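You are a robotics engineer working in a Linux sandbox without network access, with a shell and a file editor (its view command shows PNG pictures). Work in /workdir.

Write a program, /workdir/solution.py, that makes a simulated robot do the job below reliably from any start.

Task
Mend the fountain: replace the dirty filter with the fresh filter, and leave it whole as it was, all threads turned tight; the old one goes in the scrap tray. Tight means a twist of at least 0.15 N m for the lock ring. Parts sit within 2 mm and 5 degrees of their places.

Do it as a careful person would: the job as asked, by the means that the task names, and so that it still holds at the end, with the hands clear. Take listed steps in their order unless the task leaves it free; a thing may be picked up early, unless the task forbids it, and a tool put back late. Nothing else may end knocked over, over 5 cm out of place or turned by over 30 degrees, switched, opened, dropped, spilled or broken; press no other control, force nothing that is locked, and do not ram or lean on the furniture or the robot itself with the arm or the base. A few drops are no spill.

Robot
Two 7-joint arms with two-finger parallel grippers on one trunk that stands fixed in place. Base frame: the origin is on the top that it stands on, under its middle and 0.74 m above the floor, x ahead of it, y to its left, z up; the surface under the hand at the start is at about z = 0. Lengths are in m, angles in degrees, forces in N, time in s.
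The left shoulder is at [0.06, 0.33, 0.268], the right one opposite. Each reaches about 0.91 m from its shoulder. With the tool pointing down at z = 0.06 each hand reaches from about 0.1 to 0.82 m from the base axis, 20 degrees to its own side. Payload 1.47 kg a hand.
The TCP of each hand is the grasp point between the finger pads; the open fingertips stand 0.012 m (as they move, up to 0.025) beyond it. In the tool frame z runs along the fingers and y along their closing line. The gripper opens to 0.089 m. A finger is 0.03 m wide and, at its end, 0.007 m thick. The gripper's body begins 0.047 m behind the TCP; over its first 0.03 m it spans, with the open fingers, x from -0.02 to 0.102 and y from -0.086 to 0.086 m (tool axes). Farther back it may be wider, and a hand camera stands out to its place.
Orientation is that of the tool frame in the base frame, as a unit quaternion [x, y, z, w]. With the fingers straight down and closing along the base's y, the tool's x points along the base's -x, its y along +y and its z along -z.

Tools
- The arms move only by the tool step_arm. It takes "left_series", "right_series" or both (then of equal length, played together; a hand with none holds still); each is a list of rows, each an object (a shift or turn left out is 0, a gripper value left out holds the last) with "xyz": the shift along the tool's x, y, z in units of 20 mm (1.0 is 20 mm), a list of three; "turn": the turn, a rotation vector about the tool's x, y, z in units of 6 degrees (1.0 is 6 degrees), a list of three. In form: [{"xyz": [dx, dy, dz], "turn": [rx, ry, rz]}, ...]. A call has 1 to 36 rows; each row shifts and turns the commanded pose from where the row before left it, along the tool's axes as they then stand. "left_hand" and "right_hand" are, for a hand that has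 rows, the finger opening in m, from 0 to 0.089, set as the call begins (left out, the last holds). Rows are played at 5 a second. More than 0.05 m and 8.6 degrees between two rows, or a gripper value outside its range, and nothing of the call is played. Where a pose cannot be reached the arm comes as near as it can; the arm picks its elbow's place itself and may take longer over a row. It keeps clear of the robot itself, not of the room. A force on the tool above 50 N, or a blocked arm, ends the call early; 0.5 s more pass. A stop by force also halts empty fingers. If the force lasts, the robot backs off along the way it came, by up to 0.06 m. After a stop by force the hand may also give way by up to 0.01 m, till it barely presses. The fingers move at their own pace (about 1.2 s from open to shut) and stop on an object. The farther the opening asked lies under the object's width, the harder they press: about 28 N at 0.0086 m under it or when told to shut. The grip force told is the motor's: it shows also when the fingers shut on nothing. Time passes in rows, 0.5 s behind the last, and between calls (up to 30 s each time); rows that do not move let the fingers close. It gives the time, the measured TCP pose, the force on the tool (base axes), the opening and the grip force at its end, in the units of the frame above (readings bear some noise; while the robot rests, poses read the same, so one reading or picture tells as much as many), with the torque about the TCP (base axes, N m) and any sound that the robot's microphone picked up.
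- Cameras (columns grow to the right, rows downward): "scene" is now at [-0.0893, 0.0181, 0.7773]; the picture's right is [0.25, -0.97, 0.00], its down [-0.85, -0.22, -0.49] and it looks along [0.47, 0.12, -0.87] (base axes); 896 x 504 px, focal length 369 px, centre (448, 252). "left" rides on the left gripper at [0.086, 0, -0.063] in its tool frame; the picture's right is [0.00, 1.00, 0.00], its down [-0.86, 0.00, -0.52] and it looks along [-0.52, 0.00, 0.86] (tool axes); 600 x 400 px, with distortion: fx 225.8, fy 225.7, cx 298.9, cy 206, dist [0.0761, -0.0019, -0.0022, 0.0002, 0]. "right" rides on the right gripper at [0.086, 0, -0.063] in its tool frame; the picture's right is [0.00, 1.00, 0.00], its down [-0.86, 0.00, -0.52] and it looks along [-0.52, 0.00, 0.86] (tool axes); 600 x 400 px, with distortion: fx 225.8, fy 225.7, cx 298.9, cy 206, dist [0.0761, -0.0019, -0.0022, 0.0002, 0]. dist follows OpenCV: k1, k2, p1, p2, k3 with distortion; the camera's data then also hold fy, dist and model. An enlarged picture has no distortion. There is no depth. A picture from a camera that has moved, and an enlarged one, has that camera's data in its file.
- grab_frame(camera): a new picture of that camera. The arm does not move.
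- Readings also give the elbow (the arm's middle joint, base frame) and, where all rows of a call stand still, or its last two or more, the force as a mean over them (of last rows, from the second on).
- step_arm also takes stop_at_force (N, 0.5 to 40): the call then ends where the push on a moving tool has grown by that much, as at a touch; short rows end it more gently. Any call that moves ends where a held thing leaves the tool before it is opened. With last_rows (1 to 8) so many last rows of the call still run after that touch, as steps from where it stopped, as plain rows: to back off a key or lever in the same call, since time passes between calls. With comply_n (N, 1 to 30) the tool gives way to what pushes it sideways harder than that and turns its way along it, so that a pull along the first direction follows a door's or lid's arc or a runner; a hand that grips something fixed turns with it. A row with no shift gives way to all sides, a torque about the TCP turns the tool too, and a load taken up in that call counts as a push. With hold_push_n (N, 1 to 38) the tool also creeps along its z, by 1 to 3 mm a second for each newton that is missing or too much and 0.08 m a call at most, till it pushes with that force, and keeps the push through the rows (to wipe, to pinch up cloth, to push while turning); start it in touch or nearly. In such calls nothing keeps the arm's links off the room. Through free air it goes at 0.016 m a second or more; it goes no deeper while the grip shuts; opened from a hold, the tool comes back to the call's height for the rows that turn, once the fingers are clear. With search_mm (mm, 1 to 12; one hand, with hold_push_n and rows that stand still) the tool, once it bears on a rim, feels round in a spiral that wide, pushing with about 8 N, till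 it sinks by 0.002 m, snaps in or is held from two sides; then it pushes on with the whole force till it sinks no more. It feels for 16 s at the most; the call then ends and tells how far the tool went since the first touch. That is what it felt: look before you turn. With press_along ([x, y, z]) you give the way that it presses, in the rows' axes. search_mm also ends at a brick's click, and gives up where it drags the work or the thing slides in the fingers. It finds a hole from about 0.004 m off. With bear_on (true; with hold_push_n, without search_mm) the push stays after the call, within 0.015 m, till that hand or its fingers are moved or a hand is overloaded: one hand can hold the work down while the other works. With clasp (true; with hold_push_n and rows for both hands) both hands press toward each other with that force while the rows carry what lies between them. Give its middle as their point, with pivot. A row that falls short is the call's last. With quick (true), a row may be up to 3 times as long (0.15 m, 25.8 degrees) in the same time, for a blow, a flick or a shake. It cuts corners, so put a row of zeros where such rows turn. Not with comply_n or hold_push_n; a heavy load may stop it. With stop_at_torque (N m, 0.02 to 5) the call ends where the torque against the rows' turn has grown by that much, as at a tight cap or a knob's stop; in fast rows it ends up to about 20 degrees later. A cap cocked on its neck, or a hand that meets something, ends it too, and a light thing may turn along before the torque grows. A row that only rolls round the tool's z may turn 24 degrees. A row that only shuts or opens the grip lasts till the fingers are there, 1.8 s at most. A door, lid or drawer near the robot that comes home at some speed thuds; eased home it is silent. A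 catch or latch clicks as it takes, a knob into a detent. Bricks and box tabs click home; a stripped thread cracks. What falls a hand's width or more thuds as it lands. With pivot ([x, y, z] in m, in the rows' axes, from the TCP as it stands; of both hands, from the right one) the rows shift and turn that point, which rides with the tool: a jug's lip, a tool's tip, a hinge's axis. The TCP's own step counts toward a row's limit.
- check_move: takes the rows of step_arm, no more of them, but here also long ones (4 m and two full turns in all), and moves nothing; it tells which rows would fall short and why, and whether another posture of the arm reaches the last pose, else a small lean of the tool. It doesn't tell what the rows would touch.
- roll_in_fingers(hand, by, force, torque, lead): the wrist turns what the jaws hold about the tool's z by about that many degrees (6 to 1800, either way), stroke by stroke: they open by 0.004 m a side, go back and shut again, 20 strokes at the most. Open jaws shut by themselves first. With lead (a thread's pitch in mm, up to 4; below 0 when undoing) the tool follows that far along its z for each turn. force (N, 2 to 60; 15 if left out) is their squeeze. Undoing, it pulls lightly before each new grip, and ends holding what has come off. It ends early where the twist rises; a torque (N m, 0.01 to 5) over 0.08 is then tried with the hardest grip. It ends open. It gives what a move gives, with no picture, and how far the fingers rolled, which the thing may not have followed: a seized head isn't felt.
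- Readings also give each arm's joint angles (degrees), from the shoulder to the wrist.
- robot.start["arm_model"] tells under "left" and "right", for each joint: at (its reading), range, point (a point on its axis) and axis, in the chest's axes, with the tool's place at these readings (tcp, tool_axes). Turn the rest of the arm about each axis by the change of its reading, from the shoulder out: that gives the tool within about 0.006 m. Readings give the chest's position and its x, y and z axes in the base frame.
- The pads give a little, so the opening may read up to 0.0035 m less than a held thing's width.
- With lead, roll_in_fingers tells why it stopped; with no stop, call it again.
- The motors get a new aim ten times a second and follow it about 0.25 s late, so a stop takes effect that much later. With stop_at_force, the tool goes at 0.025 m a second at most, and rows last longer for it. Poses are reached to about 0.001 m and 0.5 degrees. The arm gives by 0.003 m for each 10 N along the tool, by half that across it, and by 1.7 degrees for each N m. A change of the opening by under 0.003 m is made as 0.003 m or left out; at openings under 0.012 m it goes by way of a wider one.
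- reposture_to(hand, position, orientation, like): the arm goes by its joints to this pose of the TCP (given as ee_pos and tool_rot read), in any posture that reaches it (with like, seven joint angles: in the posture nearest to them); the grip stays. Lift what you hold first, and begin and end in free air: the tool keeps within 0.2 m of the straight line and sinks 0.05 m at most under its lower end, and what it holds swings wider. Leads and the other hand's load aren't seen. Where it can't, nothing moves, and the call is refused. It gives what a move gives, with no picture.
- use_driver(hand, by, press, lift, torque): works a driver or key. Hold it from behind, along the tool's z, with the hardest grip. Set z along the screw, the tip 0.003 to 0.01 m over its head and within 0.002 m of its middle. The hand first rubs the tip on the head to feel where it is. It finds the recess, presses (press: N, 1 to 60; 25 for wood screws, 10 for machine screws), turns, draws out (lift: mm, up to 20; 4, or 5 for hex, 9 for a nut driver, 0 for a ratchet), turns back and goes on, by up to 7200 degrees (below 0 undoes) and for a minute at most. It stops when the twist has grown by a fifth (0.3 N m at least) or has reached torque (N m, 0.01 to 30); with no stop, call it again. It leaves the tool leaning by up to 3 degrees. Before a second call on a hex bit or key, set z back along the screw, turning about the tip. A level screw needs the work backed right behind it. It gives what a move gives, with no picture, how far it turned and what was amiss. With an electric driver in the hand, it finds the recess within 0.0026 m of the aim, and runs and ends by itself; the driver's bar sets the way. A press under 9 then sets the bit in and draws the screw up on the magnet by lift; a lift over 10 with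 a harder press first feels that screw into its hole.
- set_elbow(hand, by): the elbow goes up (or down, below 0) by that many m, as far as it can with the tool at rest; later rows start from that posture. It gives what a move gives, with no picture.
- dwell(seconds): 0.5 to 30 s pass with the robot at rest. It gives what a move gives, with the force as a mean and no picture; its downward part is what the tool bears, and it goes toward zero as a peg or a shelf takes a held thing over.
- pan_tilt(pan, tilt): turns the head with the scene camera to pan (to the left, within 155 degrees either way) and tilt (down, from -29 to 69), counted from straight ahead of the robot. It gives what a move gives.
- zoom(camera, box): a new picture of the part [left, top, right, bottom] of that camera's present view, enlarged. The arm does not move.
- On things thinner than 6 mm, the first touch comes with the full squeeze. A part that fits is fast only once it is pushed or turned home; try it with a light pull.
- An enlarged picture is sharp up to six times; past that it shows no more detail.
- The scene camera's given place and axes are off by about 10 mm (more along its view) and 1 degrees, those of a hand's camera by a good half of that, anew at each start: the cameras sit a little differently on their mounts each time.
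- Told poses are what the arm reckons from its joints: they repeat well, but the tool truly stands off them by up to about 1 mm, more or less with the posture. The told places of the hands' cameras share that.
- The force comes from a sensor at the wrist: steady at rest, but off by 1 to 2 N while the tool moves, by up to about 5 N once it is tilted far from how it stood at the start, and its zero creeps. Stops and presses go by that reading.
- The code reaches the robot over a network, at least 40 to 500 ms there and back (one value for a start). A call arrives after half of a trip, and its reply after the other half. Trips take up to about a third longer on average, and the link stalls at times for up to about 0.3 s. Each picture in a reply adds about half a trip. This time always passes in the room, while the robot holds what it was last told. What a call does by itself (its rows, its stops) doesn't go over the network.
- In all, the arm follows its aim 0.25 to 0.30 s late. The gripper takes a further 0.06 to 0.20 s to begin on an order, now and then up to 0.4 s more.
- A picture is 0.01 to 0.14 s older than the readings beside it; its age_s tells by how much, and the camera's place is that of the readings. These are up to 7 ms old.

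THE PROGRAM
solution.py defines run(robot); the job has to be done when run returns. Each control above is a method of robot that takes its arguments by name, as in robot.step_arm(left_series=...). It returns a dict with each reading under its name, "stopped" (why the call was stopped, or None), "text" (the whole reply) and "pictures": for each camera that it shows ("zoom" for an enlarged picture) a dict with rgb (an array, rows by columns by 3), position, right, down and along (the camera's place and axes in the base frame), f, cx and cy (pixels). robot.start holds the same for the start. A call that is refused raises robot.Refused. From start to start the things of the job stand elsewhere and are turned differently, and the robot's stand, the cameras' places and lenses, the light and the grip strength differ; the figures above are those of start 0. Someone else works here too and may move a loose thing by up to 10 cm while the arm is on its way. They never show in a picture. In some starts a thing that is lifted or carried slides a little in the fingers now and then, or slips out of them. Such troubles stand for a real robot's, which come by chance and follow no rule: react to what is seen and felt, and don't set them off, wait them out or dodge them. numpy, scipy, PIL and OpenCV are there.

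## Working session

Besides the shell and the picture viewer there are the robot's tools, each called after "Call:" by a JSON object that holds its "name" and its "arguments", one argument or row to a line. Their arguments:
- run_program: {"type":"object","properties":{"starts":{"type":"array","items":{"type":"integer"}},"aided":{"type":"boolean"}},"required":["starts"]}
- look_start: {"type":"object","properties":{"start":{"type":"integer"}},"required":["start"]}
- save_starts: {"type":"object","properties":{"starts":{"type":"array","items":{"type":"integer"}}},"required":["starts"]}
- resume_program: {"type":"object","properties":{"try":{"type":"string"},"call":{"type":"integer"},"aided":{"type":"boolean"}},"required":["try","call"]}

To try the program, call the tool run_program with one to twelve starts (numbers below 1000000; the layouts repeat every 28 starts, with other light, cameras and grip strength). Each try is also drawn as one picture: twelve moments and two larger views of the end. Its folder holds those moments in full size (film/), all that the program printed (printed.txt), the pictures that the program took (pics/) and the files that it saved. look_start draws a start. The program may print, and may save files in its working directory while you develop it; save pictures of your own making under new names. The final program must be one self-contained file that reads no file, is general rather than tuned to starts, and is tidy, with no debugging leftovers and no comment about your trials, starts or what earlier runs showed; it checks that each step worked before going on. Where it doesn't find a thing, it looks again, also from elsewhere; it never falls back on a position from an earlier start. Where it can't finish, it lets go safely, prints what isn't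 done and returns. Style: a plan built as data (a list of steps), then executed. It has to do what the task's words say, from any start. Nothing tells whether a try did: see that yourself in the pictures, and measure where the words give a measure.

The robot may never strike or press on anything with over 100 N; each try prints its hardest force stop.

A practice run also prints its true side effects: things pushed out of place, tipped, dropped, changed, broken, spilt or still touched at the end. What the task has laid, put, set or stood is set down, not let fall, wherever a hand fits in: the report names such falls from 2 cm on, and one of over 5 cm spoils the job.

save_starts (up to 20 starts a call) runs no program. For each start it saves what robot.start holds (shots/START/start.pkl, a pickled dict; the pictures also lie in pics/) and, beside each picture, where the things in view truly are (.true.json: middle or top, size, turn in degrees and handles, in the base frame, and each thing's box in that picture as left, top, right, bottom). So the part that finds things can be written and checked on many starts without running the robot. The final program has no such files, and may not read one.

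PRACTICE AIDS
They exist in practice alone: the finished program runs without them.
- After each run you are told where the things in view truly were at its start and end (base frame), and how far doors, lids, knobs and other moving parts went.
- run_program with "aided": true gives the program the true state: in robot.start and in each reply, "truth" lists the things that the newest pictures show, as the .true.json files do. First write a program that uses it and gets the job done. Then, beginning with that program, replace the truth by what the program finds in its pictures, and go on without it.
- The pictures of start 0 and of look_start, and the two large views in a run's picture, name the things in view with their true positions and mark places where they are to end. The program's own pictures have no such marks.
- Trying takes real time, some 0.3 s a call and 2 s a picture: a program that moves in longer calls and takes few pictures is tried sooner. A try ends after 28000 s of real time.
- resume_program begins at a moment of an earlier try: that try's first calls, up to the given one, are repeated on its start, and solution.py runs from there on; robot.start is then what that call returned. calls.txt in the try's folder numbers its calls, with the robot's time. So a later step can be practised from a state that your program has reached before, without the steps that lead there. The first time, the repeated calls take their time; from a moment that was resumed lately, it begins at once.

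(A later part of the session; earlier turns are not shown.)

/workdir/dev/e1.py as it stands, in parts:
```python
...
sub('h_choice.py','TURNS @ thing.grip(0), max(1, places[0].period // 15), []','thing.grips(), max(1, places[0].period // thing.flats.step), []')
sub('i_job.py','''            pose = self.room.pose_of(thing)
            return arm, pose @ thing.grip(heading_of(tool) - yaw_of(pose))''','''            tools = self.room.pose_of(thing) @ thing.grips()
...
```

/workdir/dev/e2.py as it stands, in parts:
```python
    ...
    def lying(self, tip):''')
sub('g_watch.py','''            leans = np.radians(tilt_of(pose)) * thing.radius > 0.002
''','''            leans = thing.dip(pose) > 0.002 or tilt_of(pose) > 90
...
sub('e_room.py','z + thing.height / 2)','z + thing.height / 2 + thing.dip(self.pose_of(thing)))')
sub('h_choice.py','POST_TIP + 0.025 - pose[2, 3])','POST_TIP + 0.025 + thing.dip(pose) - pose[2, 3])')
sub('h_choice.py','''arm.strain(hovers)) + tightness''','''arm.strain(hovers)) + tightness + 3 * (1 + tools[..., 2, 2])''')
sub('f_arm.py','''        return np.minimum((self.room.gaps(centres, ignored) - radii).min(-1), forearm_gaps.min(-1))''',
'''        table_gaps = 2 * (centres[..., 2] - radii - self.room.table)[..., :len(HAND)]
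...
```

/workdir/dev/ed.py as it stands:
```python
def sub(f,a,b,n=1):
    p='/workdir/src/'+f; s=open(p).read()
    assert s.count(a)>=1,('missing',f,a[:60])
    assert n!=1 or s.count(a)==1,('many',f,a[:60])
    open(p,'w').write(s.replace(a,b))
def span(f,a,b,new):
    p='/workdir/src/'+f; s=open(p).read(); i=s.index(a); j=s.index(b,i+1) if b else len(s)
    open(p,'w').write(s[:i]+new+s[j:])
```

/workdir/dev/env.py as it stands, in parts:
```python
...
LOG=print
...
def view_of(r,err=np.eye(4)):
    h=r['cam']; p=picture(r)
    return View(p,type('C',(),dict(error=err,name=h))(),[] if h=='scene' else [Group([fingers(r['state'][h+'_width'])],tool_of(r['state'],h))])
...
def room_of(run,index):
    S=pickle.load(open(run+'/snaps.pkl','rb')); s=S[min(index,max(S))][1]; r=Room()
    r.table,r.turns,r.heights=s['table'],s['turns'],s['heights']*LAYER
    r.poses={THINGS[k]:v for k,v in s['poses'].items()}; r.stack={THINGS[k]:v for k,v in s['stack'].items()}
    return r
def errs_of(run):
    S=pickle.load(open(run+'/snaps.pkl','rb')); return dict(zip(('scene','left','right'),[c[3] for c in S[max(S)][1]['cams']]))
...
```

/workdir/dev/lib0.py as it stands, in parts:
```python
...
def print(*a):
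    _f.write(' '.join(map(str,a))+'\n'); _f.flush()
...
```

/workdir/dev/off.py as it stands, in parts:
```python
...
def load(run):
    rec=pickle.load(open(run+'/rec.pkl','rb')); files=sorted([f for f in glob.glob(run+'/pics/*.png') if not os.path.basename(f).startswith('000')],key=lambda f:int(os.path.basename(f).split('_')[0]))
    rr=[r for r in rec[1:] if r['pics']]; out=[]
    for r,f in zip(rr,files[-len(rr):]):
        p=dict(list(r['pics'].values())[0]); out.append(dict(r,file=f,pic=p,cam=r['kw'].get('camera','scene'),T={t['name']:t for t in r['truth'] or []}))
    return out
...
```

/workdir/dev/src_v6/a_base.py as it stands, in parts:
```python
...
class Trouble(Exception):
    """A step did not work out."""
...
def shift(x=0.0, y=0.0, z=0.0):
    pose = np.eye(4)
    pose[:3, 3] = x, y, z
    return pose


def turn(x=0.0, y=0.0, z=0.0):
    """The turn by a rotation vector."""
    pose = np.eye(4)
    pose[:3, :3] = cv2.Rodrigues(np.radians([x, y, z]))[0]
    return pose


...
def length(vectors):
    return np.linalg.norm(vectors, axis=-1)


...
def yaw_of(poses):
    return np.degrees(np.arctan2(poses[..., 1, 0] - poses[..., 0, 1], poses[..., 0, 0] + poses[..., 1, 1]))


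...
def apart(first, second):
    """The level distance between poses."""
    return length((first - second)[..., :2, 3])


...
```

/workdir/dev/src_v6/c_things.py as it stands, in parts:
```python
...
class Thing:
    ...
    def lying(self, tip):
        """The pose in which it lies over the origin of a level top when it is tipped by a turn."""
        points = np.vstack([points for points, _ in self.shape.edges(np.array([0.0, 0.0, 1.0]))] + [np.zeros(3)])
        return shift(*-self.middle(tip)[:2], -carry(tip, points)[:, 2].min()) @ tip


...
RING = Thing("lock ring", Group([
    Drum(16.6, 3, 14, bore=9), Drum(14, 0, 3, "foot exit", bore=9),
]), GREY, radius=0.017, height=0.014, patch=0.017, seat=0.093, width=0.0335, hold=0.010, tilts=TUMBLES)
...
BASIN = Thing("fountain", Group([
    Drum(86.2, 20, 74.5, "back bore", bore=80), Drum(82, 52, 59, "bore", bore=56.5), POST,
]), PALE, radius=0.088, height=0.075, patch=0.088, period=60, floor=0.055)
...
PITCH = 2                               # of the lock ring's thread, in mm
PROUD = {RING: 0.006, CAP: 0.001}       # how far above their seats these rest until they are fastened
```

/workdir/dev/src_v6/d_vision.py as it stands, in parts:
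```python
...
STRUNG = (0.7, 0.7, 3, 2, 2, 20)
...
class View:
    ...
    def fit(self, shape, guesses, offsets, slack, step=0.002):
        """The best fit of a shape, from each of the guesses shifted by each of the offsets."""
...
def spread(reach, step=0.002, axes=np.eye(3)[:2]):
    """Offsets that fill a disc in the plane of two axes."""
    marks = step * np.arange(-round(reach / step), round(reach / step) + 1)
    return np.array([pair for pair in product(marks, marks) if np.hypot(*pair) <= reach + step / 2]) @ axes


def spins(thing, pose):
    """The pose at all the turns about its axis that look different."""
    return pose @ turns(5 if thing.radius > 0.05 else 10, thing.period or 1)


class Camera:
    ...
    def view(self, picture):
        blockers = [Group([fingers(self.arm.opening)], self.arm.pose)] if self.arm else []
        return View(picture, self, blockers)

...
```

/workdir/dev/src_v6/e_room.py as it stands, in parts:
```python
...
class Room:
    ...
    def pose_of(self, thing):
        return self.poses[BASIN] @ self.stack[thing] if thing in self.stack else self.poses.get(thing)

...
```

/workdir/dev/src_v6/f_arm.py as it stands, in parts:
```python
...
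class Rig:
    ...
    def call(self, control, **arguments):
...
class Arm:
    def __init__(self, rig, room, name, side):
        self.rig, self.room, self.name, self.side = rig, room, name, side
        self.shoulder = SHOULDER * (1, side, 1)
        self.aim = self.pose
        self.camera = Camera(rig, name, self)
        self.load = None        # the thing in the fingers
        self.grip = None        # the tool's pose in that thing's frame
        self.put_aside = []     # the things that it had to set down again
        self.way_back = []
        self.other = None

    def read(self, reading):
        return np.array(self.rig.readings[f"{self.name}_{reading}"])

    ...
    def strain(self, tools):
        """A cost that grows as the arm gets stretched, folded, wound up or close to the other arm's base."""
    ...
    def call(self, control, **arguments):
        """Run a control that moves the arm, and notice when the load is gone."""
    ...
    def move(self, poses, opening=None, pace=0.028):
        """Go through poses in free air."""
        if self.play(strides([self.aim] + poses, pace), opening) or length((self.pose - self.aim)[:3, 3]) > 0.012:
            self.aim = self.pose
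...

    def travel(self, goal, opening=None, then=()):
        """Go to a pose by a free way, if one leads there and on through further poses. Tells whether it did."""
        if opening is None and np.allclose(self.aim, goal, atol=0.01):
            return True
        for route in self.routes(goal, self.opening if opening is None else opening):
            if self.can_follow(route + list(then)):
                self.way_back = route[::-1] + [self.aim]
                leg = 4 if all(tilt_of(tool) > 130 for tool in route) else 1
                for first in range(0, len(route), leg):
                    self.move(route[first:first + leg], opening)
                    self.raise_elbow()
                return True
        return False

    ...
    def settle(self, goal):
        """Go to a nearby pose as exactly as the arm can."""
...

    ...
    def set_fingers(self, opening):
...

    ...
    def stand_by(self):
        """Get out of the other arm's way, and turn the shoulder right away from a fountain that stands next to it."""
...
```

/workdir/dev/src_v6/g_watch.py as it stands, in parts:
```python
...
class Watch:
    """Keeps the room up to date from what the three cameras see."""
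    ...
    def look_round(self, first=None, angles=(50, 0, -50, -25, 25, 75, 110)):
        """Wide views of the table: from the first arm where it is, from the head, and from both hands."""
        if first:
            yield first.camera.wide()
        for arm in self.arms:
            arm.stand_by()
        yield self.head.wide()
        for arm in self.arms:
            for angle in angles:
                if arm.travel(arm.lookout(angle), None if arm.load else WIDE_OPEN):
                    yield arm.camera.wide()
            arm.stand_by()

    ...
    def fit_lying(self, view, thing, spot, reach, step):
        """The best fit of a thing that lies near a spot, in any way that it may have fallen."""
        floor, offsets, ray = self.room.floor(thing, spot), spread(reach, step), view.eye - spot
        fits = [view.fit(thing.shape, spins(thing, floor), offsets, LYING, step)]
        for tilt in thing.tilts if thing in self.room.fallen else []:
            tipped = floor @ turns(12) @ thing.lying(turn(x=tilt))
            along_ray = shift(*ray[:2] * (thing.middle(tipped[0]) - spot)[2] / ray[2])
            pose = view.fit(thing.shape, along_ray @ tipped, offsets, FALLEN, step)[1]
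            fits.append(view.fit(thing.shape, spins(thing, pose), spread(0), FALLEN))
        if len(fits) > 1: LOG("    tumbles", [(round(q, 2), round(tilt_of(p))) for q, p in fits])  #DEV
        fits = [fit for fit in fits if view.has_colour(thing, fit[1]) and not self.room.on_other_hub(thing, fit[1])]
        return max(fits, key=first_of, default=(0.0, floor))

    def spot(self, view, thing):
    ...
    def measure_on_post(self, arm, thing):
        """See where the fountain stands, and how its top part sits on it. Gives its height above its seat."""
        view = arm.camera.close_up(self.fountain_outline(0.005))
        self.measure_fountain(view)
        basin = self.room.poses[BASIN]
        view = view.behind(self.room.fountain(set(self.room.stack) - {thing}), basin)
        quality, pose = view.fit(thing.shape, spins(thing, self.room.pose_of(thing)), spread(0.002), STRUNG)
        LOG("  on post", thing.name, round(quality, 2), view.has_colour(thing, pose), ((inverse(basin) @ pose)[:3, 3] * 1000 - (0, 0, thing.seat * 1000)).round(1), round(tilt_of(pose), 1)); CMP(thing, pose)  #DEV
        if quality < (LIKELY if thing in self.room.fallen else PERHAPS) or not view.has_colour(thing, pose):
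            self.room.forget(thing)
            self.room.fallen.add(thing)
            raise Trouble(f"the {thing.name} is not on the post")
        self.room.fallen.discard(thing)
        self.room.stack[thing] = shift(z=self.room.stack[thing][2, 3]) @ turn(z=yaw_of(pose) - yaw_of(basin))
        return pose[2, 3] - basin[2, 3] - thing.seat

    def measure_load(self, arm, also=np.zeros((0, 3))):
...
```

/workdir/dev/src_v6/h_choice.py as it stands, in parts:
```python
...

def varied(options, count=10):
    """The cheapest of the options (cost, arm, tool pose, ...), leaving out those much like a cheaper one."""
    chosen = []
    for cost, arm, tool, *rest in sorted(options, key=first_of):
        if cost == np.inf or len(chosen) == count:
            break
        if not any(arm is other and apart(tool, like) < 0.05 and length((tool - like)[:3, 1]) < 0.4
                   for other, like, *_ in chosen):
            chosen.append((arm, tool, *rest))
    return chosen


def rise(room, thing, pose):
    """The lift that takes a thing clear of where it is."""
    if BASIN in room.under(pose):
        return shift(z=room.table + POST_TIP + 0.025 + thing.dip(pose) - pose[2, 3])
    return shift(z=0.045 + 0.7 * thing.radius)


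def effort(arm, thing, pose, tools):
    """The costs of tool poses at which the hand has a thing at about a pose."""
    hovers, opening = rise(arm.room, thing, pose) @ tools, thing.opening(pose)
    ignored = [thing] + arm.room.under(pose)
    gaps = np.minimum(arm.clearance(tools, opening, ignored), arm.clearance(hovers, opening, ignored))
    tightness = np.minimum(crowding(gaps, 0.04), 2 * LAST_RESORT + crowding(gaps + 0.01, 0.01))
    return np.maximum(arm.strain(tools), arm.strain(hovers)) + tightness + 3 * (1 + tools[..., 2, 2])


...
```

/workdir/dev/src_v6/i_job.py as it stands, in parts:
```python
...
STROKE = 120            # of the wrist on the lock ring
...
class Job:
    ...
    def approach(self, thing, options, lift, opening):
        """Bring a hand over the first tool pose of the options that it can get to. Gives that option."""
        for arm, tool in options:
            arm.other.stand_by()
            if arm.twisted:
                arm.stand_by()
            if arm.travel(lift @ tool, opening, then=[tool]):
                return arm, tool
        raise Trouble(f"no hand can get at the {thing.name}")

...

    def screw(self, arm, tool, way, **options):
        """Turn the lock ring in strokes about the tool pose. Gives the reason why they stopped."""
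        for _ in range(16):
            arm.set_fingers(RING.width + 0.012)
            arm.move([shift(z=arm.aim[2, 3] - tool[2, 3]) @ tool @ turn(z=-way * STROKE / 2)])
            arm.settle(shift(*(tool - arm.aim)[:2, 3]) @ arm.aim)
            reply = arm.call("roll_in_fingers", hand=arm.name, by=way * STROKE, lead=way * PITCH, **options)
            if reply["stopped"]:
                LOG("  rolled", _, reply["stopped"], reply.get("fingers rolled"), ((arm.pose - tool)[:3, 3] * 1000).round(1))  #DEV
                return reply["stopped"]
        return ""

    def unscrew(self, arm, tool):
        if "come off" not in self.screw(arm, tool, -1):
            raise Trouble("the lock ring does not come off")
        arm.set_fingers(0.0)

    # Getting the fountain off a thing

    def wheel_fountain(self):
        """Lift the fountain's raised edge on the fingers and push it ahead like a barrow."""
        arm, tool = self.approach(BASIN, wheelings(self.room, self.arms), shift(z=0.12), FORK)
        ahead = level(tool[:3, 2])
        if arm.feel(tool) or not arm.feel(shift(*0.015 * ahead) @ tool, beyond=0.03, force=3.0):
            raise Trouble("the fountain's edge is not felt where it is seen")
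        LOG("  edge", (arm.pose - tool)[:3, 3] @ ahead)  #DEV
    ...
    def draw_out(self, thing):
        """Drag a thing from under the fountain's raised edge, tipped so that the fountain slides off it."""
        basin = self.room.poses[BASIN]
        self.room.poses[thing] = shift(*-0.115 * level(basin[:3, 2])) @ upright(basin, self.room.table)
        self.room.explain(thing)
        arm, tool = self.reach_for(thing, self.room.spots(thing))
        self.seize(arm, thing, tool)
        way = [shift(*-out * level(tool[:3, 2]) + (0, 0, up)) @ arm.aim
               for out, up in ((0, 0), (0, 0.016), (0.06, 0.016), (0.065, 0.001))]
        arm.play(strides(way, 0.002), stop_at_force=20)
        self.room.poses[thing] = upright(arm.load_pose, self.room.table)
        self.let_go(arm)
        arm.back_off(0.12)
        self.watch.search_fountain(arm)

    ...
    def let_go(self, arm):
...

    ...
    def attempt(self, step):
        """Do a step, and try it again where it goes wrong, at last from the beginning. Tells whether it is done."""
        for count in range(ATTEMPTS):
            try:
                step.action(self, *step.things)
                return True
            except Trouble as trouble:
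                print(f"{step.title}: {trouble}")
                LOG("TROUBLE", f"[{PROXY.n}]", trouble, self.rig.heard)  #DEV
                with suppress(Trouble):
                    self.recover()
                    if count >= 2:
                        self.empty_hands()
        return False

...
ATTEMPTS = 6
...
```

```bash
cd /workdir && cat dev/env.py dev/loads.py dev/proxy.py dev/exp.sh
```

```text
import glob as _g
LOG=print
for _f in sorted(_g.glob('/workdir/src/*.py')): exec(compile(open(_f).read(),_f,'exec'))
exec(open('/workdir/dev/off.py').read())
def view_of(r,err=np.eye(4)):
    h=r['cam']; p=picture(r)
    return View(p,type('C',(),dict(error=err,name=h))(),[] if h=='scene' else [Group([fingers(r['state'][h+'_width'])],tool_of(r['state'],h))])
def big(v,S,P,k=2,im=None,col=(255,0,0)):
    if im is None: im=cv2.resize(v.rgb.astype(np.uint8),None,fx=k,fy=k,interpolation=cv2.INTER_CUBIC)
    return dots(im,(v.project(v.edges(S,P)[0])+0.5)*k-0.5,col)
def truth0(s):
    T={}
    for c in('scene','left','right'): T.update({t['name']:t for t in json.load(open(f'/workdir/shots/{s%28}/pics/000_{c}.true.json'))['things']})
    return T
THINGS={t.name:t for t in STACK+[FRESH_FILTER,BASIN,TRAY]}
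def room_of(run,index):
    S=pickle.load(open(run+'/snaps.pkl','rb')); s=S[min(index,max(S))][1]; r=Room()
    r.table,r.turns,r.heights=s['table'],s['turns'],s['heights']*LAYER
    r.poses={THINGS[k]:v for k,v in s['poses'].items()}; r.stack={THINGS[k]:v for k,v in s['stack'].items()}
    return r
def errs_of(run):
    S=pickle.load(open(run+'/snaps.pkl','rb')); return dict(zip(('scene','left','right'),[c[3] for c in S[max(S)][1]['cams']]))
def draw_room(r,k=4,tag=''):
    H=r.heights[::-1,::-1]; im=cv2.cvtColor(cv2.resize((255-H/TALLEST*200-(H>0)*30).astype(np.uint8),None,fx=k,fy=k,interpolation=cv2.INTER_NEAREST),cv2.COLOR_GRAY2RGB)
    px=lambda x,y:(int((0.945-y)*100*k),int((0.845-x)*100*k))
    for th,(x,y,rad,top) in list(r.pillars())+[(None,p) for p in ROBOT_PILLARS]:
        cv2.circle(im,px(x,y),int(rad*100*k),(255,0,0) if th else (0,0,255),1)
        if th and th is not POST and th not in r.stack: cv2.putText(im,th.name.split()[-1][:3],px(x,y),0,.4,(0,120,0))
    cv2.putText(im,tag,(5,20),0,.6,(255,255,0)); return im
def fake_job(run,index,n):
    room=room_of(run,index); rec=pickle.load(open(run+'/rec.pkl','rb'))
    pic=dict(f=1,cx=0,cy=0,rgb=np.zeros((2,2,3)),right=[1,0,0],down=[0,1,0],along=[0,0,1],position=[0,0,0])
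    rob=type('R',(),dict(start=dict(rec[n]['state'],pictures={k:pic for k in('scene','left','right')})))()
    job=Job(rob); job.room.__dict__.update(room.__dict__); return job,rec
import re,sys,glob,numpy as np
rows=[]
for run in sys.argv[1:]:
    L=open(run+'/log.txt').read().split('\n')
    for i,l in enumerate(L):
        m=re.match(r'  load (\w+) (\w+ \w+) ([\d.]+) ([\d.]+) (\[.*?\]) (\[.*?\])',l)
        if m:
            t=re.search(r'(\[[-\d., ]+,[-\d., ]+\]).*tilt (\S+) \[(\d+)\]',L[i+1])
            if t: rows.append((run[5:],m[2],float(m[3]),float(m[4]),np.array(eval(m[5])),np.array(eval(m[6])),np.array(eval(t[1])),t[2],t[3],'old' in L[i+1]))
for name in sorted({r[1] for r in rows}):
    R=[r for r in rows if r[1]==name and not r[9]]
    print(name,len(R),'held',np.percentile([r[3] for r in R],[5,50,95]).round(2),'slid-held',np.percentile([r[2]-r[3] for r in R],[5,50,95]).round(2),'err',np.percentile([np.hypot(*r[6][:2]) for r in R],[50,95]).round(1))
    for r in R:
        if np.linalg.norm(r[4])>2.5 or np.linalg.norm(r[5][:2])>5 or np.linalg.norm(r[6])>3: print('   ',r[0],*r[2:9])


# ======== development wrapper (not part of the final program) ========
import pickle as _pk, traceback as _tb, time as _time
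_log = open('log.txt', 'w')
def LOG(*a):
    _log.write(' '.join(str(np.round(x, 4).tolist()) if isinstance(x, (np.ndarray, float)) else str(x) for x in a) + '\n'); _log.flush()
class _Proxy:
    def __init__(s, robot):
        s._r = robot; s.Refused = robot.Refused; s.start = robot.start; s.rec = []; s.state = {}; s.n = 0; s.truth = {}; s.real = {}; s.snaps = {}
        s._note('start', {}, robot.start)
    def _note(s, name, kw, r):
        if 'time' in r: s.state = {k: v for k, v in r.items() if k.startswith(('left_', 'right_', 'time'))}
        for t in r.get('truth') or []: s.truth[t['name']] = dict(t, n=s.n)
        pics = {c: {k: v for k, v in p.items() if k != 'rgb'} for c, p in r['pictures'].items()}
        extra = {k: v for k, v in r.items() if not (k.startswith(('left_', 'right_', 'chest', 'head', 'stopped ')) or k in ('text', 'time', 'truth', 'pictures', 'arm_model') or 'joints allow' in k) and v}
        s.rec.append(dict(n=s.n, name=name, kw={k: (len(v) if 'series' in k else v) for k, v in kw.items()}, state=s.state, truth=r.get('truth'), pics=pics, extra=extra, text=r.get('text')))
        if r.get('heard'): LOG('  HEARD', r['heard'], f'[{s.n}]')
        if r.get('stopped') and name == 'step_arm' and 'stop_at_force' not in kw: LOG('  STOPPED', f'[{s.n}]', r['stopped'])
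    def __getattr__(s, name):
        def call(**kw):
            t0 = _time.time(); s.n += 1
            try: r = getattr(s._r, name)(**kw)
            except s.Refused as e:
                LOG('REFUSED', name, e); raise
            k = s.real.setdefault(name, [0, 0]); k[0] += 1; k[1] = round(k[1] + _time.time() - t0, 1)
            s._note(name, kw, r); return r
        return call
_run = run
def run(robot):
    global PROXY
    PROXY = _Proxy(robot); t0 = _time.time()
    try: _run(PROXY)
    except Exception: LOG(_tb.format_exc()); raise
    finally:
        LOG('real', round(_time.time() - t0), 'cpu', round(_time.process_time()), PROXY.real)
        _pk.dump(PROXY.rec, open('rec.pkl', 'wb')); _pk.dump(PROXY.snaps, open('snaps.pkl', 'wb'))
def SNAP(job):
    r = job.room; cams = [job.watch.head] + [a.camera for a in job.arms]
    return dict(table=r.table, poses={t.name: p for t, p in r.poses.items()}, stack={t.name: p for t, p in r.stack.items()}, turns=dict(r.turns),
                heights=(r.heights / LAYER).round().astype(np.uint8), cams=[(c.lens, c.size, c.mount, c.error) for c in cams], heard=job.rig.heard)
def STEP(job, index):
    LOG(f"[{PROXY.n}] t={job.rig.readings['time']}", index, PLAN[index].title)
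    PROXY.snaps[index] = (PROXY.n, SNAP(job))
def CMP(thing, pose):
    t = PROXY.truth.get({'fountain': 'fountain basin'}.get(thing.name, thing.name))
    if t is None or pose is None: return LOG('      vs truth', f'[{PROXY.n}]')
    c = carry(pose, (0, 0, 0.08 if thing is BASIN else thing.height / 2))
    LOG('      vs truth', '' if t['n'] == PROXY.n else '(old)', ((c - t['centre']) * 1000).round(1), round(float(wrap(yaw_of(pose) - t['yaw'], thing.period))) if thing.period else '', 'tilt', t['tilt'], f'[{PROXY.n}]')
def RESTORE(robot, run, index):
    """A job as it stood at the beginning of a step of an earlier try."""
    s = _pk.loads(_SNAPS)[index][1]; things = {t.name: t for t in STACK + [FRESH_FILTER, BASIN, TRAY]}
    fake = dict(f=1, cx=0, cy=0, rgb=np.zeros((2, 2, 3)), right=[1, 0, 0], down=[0, 1, 0], along=[0, 0, 1], position=[0, 0, 0])
    robot.start = dict(robot.start, pictures={n: fake for n in ('scene', 'left', 'right')})
    if 'left_ee_pos' not in robot.start: robot.start = dict(robot.dwell(seconds=0.5), pictures=robot.start['pictures'])
    job = Job(robot); r = job.room
    r.table, r.turns, r.heights = s['table'], s['turns'], s['heights'] * LAYER
    r.poses = {things[k]: v for k, v in s['poses'].items()}; r.stack = {things[k]: v for k, v in s['stack'].items()}
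    for c, v in zip([job.watch.head] + [a.camera for a in job.arms], s['cams']): c.lens, c.size, c.mount, c.error = v
    job.rig.heard = s['heard']
    return job
def TRUTH(job, cam, *names):
    r = job.rig.call('grab_frame', camera=cam)
    LOG('   truth', *[f"{t['name']} {np.round(np.array(t['centre']) * 1000).tolist()} y{t['yaw']} t{t['tilt']};" for t in r['truth'] if any(n in t['name'] for n in names) and 'centre' in t])
def STATE(arm, tag=''):
    LOG(tag, 'p', (arm.pose[:3, 3] * 1000).round(1), 'F', arm.read('contact_force'), 'T', arm.read('ft_torque'), 'w', round(arm.opening * 1000, 1), str(arm.rig.readings.get('stopped') or '')[:90])
#!/bin/bash
# dev/exp.sh RUN file.py : builds solution.py with an experiment that defines _run(robot); RESTORE uses RUN's snapshots
cd /workdir
cat src/*.py dev/proxy.py > solution.py
python3 - "$1" >> solution.py <<'P'
import sys,zlib,base64
print('import zlib as _z, base64 as _b\n_SNAPS = _z.decompress(_b.b64decode(%r))'%base64.b64encode(zlib.compress(open(sys.argv[1]+'/snaps.pkl','rb').read())))
P
cat "$2" >> solution.py; python3 -m py_compile solution.py
python3 dev/lint.py solution.py
```

```bash
cd /workdir && cat dev/off.py; cat > dev/ringh.py <<'E'
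exec(open('/workdir/dev/env.py').read())
import re,sys
for run in sys.argv[1:]:
    rec={r['n']:r for r in records(run)} if 'records' in globals() else None
E
ls dev | tr '\n' ' '
```

```text
import sys,pickle,glob,json,os
from PIL import Image
np.set_printoptions(precision=2,suppress=True,linewidth=170)
MOUNT=np.eye(4); MOUNT[:3]=np.transpose([[0,1,0],[-0.8563,0,-0.5165],[-0.5165,0,0.8563],[0.086,0,-0.063]])
def tool_of(st,h):
    T=shift(*st[h+'_ee_pos']);T[:3,:3]=Rotation.from_quat(st[h+'_tool_rot']).as_matrix();return T
def load(run):
    rec=pickle.load(open(run+'/rec.pkl','rb')); files=sorted([f for f in glob.glob(run+'/pics/*.png') if not os.path.basename(f).startswith('000')],key=lambda f:int(os.path.basename(f).split('_')[0]))
    rr=[r for r in rec[1:] if r['pics']]; out=[]
    for r,f in zip(rr,files[-len(rr):]):
        p=dict(list(r['pics'].values())[0]); out.append(dict(r,file=f,pic=p,cam=r['kw'].get('camera','scene'),T={t['name']:t for t in r['truth'] or []}))
    return out
def picture(r):
    return dict(r['pic'],rgb=np.array(Image.open(r['file']).convert('RGB')))
def picfile(f):
    return dict(json.load(open(f[:-4]+'.json')),rgb=np.array(Image.open(f).convert('RGB')))
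def sheet(ims,cols=3,out='/workdir/dev/m.jpg',w=None):
    if w: ims=[cv2.resize(i,(w,int(i.shape[0]*w/i.shape[1])),interpolation=cv2.INTER_AREA) for i in ims]
    H=max(i.shape[0] for i in ims);W=max(i.shape[1] for i in ims); S=np.zeros((H*((len(ims)+cols-1)//cols),W*cols,3),np.uint8)
    for k,i in enumerate(ims): S[k//cols*H:k//cols*H+i.shape[0],k%cols*W:k%cols*W+i.shape[1]]=i
    Image.fromarray(S).save(out,quality=92,subsampling=0)
def dots(im,px,col=(255,0,0)):
    for u,v in px: cv2.circle(im,(int(round(u)),int(round(v))),1,col,-1)
    return im

def big(v,S,P,k=2,blockers=()):
    im=cv2.resize(v.rgb,None,fx=k,fy=k,interpolation=cv2.INTER_CUBIC)
    return dots(im,(v.project(visible_edges(v,S,P,blockers)[0])+0.5)*k-0.5)
cal.pkl cap.jpg capfit.py col.py col2.py collect.py dims.py drops.py e1.py e2.py ed.py env.py exp.sh hard.py hue.py inject.py j5.py jj.py last.sh lay.py lean.py lib0.py lint.py loads.py m.jpg m0.jpg m12.jpg m18.jpg m24.jpg m6.jpg maps.py mont.py off.py post.py pots.py pots2.py probe_self.py proxy.py rec.py ringh.py shapes0.py show.sh src_v1 src_v2 src_v3 src_v4 src_v5 src_v6 stands.py t.py t1.py t2.py t3.py t4.py t5.py t6.py t7.py t8.py t9.py u1.py u2.py v0.py widths.py x.py 
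```

```bash
cd /workdir && python3 - <<'E'
import sys; sys.path.insert(0,'dev')
from ed import *
sub('g_watch.py','''        quality, pose = view.fit(thing.shape, spins(thing, self.room.pose_of(thing)), spread(0.002), STRUNG)
''','''        offsets = np.linspace((0, 0, -0.006), (0, 0, 0.006), 13) if thing is RING else spread(0.002)
        quality, pose = view.fit(thing.shape, spins(thing, self.room.pose_of(thing)), offsets, STRUNG)
''')
sub('g_watch.py','''        self.room.stack[thing] = shift(z=self.room.stack[thing][2, 3]) @ turn(z=yaw_of(pose) - yaw_of(basin))
        return pose[2, 3] - basin[2, 3] - thing.seat
''','''        proud, spin = pose[2, 3] - basin[2, 3] - thing.seat, yaw_of(pose) - yaw_of(basin)
        self.room.stack[thing] = shift(z=thing.seat + np.clip(proud, 0, PROUD.get(thing, 0))) @ turn(z=spin)
        return proud
''')
E
cat > dev/ringh.py <<'E'
exec(open('/workdir/dev/env.py').read())
import re,sys
out=[]
def CMP(*a): pass
for run in sys.argv[1:]:
    S=pickle.load(open(run+'/snaps.pkl','rb')); errs=errs_of(run)
    ns={int(m) for m in re.findall(r'on post lock ring.*\n.*\[(\d+)\]\n',open(run+'/log.txt').read())}
    for r in load(run):
        if r['n'] not in ns or 'lock ring' not in r['T']: continue
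        idx=max(i for i in S if S[i][0]<r['n'])
        true=(r['T']['lock ring']['centre'][2]-r['T']['fountain basin']['centre'][2]-0.02)*1000
        res=[]
        for z in (0,0.006):
            room=room_of(run,idx); room.stack[RING]=shift(z=RING.seat+z); room.poses[BASIN][:2,3]=r['T']['fountain basin']['centre'][:2]
            v=view_of(r,errs[r['cam']]); w=Watch.__new__(Watch); w.room=room
            L=[]; LOG=lambda *a:L.append(a)
            arm=type('A',(),dict(camera=type('C',(),dict(close_up=lambda s,p:v))()))()
            try: h=w.measure_on_post(arm,RING)*1000
            except Exception as e: h=99
            res.append((round(h,1),L[-1][2] if len(L[-1])>2 else None))
        print(run[5:],r['n'],'true %.0f'%true,res,'BAD' if any(abs(h-true)>1.5 for h,_ in res) else '')
E
python3 dev/ringh.py runs/052_start98 runs/052_start79 runs/052_start82 runs/051_start8[4-9] runs/051_start9* 2>&1 | sed 's/np.float64//g'
```

```text
052_start98 161 true 1 [((-0.1), 0.69), ((-0.6), 0.7)] BAD
052_start98 218 true 7 [((4.3), 0.62), ((6.0), 0.66)] BAD
052_start98 245 true 7 [((5.2), 0.59), ((5.9), 0.59)] BAD
052_start98 262 true 7 [((5.0), 0.58), ((5.9), 0.58)] BAD
052_start98 292 true 7 [((5.5), 0.57), ((5.9), 0.55)] BAD
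052_start98 309 true 7 [((2.1), 0.55), ((5.9), 0.6)] BAD
052_start79 148 true 0 [((-0.5), 0.63), ((-0.5), 0.6)] 
052_start79 341 true 6 [((2.9), 0.5), ((5.7), 0.56)] BAD
052_start79 408 true 6 [((4.9), 0.57), ((5.8), 0.58)] 
052_start79 434 true 6 [((5.1), 0.55), ((5.7), 0.55)] 
052_start79 437 true 6 [((5.1), 0.58), ((5.8), 0.57)] 
052_start79 483 true 0 [((-0.4), 0.67), ((-0.9), 0.68)] 
052_start82 189 true 0 [((-0.6), 0.54), ((-0.5), 0.49)] 
052_start82 206 true 0 [((-0.5), 0.6), ((-0.5), 0.6)] 
052_start82 410 true 6 [((6.1), 0.56), ((6.1), 0.56)] 
052_start82 413 true 6 [((5.4), 0.52), ((5.9), 0.51)] 
052_start82 451 true 1 [((0.2), 0.53), ((0.8), 0.53)] 
052_start82 458 true 1 [((-0.0), 0.53), ((0.9), 0.52)] 
052_start82 472 true 0 [((-0.2), 0.53), ((-0.2), 0.53)] 
051_start84 153 true 0 [((-0.3), 0.68), ((-0.2), 0.64)] 
051_start84 304 true 6 [((1.2), 0.61), ((5.8), 0.61)] BAD
051_start84 307 true 6 [((1.5), 0.63), ((5.8), 0.63)] BAD
051_start84 355 true 0 [((-0.3), 0.65), ((-0.6), 0.66)] 
051_start85 152 true 0 [((-0.2), 0.62), ((-0.4), 0.62)] 
051_start85 354 true 6 [((6.2), 0.58), ((5.9), 0.59)] 
051_start85 357 true 6 [((5.9), 0.59), ((5.8), 0.57)] 
051_start85 403 true 0 [((-0.6), 0.53), ((-0.1), 0.54)] 
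051_start86 155 true 0 [((-0.1), 0.63), ((-0.0), 0.63)] 
051_start86 332 true 6 [((6.2), 0.54), ((6.0), 0.54)] 
051_start86 335 true 6 [((6.1), 0.55), ((6.0), 0.56)] 
051_start86 385 true 0 [((-0.5), 0.62), ((-0.3), 0.64)] 
051_start87 163 true 0 [((-0.3), 0.54), ((-0.5), 0.55)] 
051_start87 310 true 6 [((5.4), 0.4), ((5.7), 0.39)] 
051_start87 313 true 6 [((5.5), 0.45), ((5.8), 0.46)] 
051_start87 360 true 0 [((-0.6), 0.53), ((-0.5), 0.51)] 
051_start88 173 true 0 [((-0.7), 0.53), ((-0.7), 0.55)] 
051_start88 309 true 6 [((5.8), 0.51), ((5.9), 0.51)] 
051_start88 312 true 6 [((5.8), 0.47), ((5.8), 0.47)] 
051_start88 360 true 0 [((-0.3), 0.6), ((-0.7), 0.6)] 
051_start89 142 true 0 [((-0.3), 0.71), ((-0.7), 0.72)] 
051_start89 291 true 6 [((5.9), 0.68), ((5.9), 0.69)] 
051_start89 294 true 6 [((5.9), 0.61), ((5.8), 0.65)] 
051_start89 345 true 0 [((-0.4), 0.66), ((-0.8), 0.67)] 
051_start90 151 true 0 [((-0.4), 0.58), ((-0.7), 0.59)] 
051_start90 304 true 6 [((6.0), 0.58), ((5.9), 0.6)] 
051_start90 307 true 6 [((5.6), 0.61), ((5.8), 0.6)] 
051_start90 356 true 0 [((-0.3), 0.69), ((-0.8), 0.69)] 
051_start91 159 true 0 [((-0.5), 0.57), ((-0.4), 0.59)] 
051_start91 313 true 6 [((5.9), 0.52), ((5.9), 0.52)] 
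051_start91 316 true 6 [((5.7), 0.49), ((5.9), 0.48)] 
051_start91 363 true 0 [((-0.2), 0.54), ((0.2), 0.55)] 
051_start92 169 true 0 [((-0.3), 0.74), ((-1.2), 0.74)] 
051_start92 320 true 6 [((1.9), 0.68), ((5.6), 0.63)] BAD
051_start92 323 true 6 [((2.0), 0.68), ((5.7), 0.71)] BAD
051_start92 376 true 0 [((-0.3), 0.7), ((-0.5), 0.69)] 
051_start97 187 true 0 [((-0.5), 0.64), ((-0.8), 0.64)] 
051_start97 342 true 6 [((2.1), 0.58), ((5.8), 0.61)] BAD
051_start97 345 true 6 [((5.0), 0.56), ((5.8), 0.61)] 
051_start97 394 true 0 [((-0.5), 0.72), ((-1.4), 0.73)] 
```

```bash
cd /workdir && python3 - <<'E'
import sys; sys.path.insert(0,'dev')
from ed import *
span('i_job.py','    def screw(self','    # Getting the fountain off a thing','''    def screw(self, arm, tool, way, strokes=16, **options):
        """Turn the lock ring in strokes to both sides of the tool pose, and end there. Tells why they stopped."""
        def face(angle):
            arm.move([shift(z=arm.aim[2, 3] - tool[2, 3]) @ tool @ turn(z=angle)])

        for _ in range(strokes):
            arm.set_fingers(RING.width + 0.012)
            face(-way * STROKE / 2)
            arm.settle(shift(*(tool - arm.aim)[:2, 3]) @ arm.aim)
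            reply = arm.call("roll_in_fingers", hand=arm.name, by=way * STROKE, lead=way * PITCH, **options)
            if reply["stopped"]:
                break
        LOG("  rolled", _, reply["stopped"], reply.get("fingers rolled"), ((arm.pose - tool)[:3, 3] * 1000).round(1), arm.opening)  #DEV
        face(0)
        return reply["stopped"] or ""

    def unscrew(self, arm, tool):
        """Turn the lock ring till it comes off, or just once round where it stands at the thread's end already."""
        end = RING.seat + PROUD[RING]
        if self.room.stack[RING][2, 3] > end - 0.001:
            self.screw(arm, tool, -1, 360 // STROKE)
        elif "come off" not in self.screw(arm, tool, -1):
            raise Trouble("the lock ring does not come off")
        self.room.stack[RING] = shift(z=end)
        arm.set_fingers(0.0)

''')
sub('i_job.py','''        for arm, tool in options:
            arm.other.stand_by()
''','''        twists = (0, -STROKE / 2, STROKE / 2) if thing is RING and RING in self.room.stack else (0,)
        for arm, tool in options:
            arm.other.stand_by()
''')
sub('i_job.py','arm.travel(lift @ tool, opening, then=[tool])','arm.travel(lift @ tool, opening, then=[tool @ turn(z=angle) for angle in twists])')
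sub('i_job.py','''        self.let_go(arm)
        self.room.stack[thing] = shift(z=thing.seat)
        if self.watch.measure_on_post(arm, thing) > 0.0015''','''        self.let_go(arm)
        if self.watch.measure_on_post(arm, thing) > 0.0015''')
sub('i_job.py','''        for count in range(ATTEMPTS):
''','''        for arm in self.arms:
            arm.tried.clear()
        for count in range(ATTEMPTS):
''')
sub('f_arm.py','''        self.way_back = []
''','''        self.tried = []         # the tool poses that it has made for in the present step
        self.way_back = []
''')
sub('f_arm.py','''                self.way_back = route[::-1] + [self.aim]
''','''                self.tried += then[:1]
                self.way_back = route[::-1] + [self.aim]
''')
span('h_choice.py','def varied(','def rise(','''def alike(tools, other, spread=0.4):
    return (apart(tools, other) < 0.05) & (length((tools - other)[..., :3, 1]) < spread)


def varied(options, count=10):
    """The cheapest of the options (cost, arm, tool pose, ...), leaving out those much like a cheaper one."""
    chosen = []
    for cost, arm, tool, *rest in sorted(options, key=first_of):
        if cost == np.inf or len(chosen) == count:
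            break
        if not any(arm is other and alike(tool, like) for other, like, *_ in chosen):
            chosen.append((arm, tool, *rest))
    return chosen


'''.replace('spread','leeway'))
sub('h_choice.py','''    """The costs of tool poses at which the hand has a thing at about a pose."""
''','''    """The costs of tool poses at which the hand has a thing at about a pose. What has failed twice gets dearer."""
''')
sub('h_choice.py','''    return np.maximum(arm.strain(tools), arm.strain(hovers)) + tightness + 3 * (1 + tools[..., 2, 2])
''','''    repeats = np.maximum(sum(alike(tools, tried, 0.8) for tried in arm.tried) - 1, 0)
    return np.maximum(arm.strain(tools), arm.strain(hovers)) + tightness + 3 * (1 + tools[..., 2, 2]) + 2 * repeats
''')
sub('g_watch.py','''        return max(fits, key=first_of, default=(0.0, floor))
''','''        return max(fits, key=merit, default=(0.0, floor))
''')
sub('g_watch.py','''in any way that it may have fallen."""
''','''in any way that it may have fallen."""
        def merit(fit):
            quality, pose = fit
            afloat = (pose - thing.lying(pose) - floor)[2, 3]
            return quality - min(8 * abs(afloat), 0.1)

''')
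E
./build.sh dev
```

```text
NO MEMBER other width 674
1734 solution.py
```

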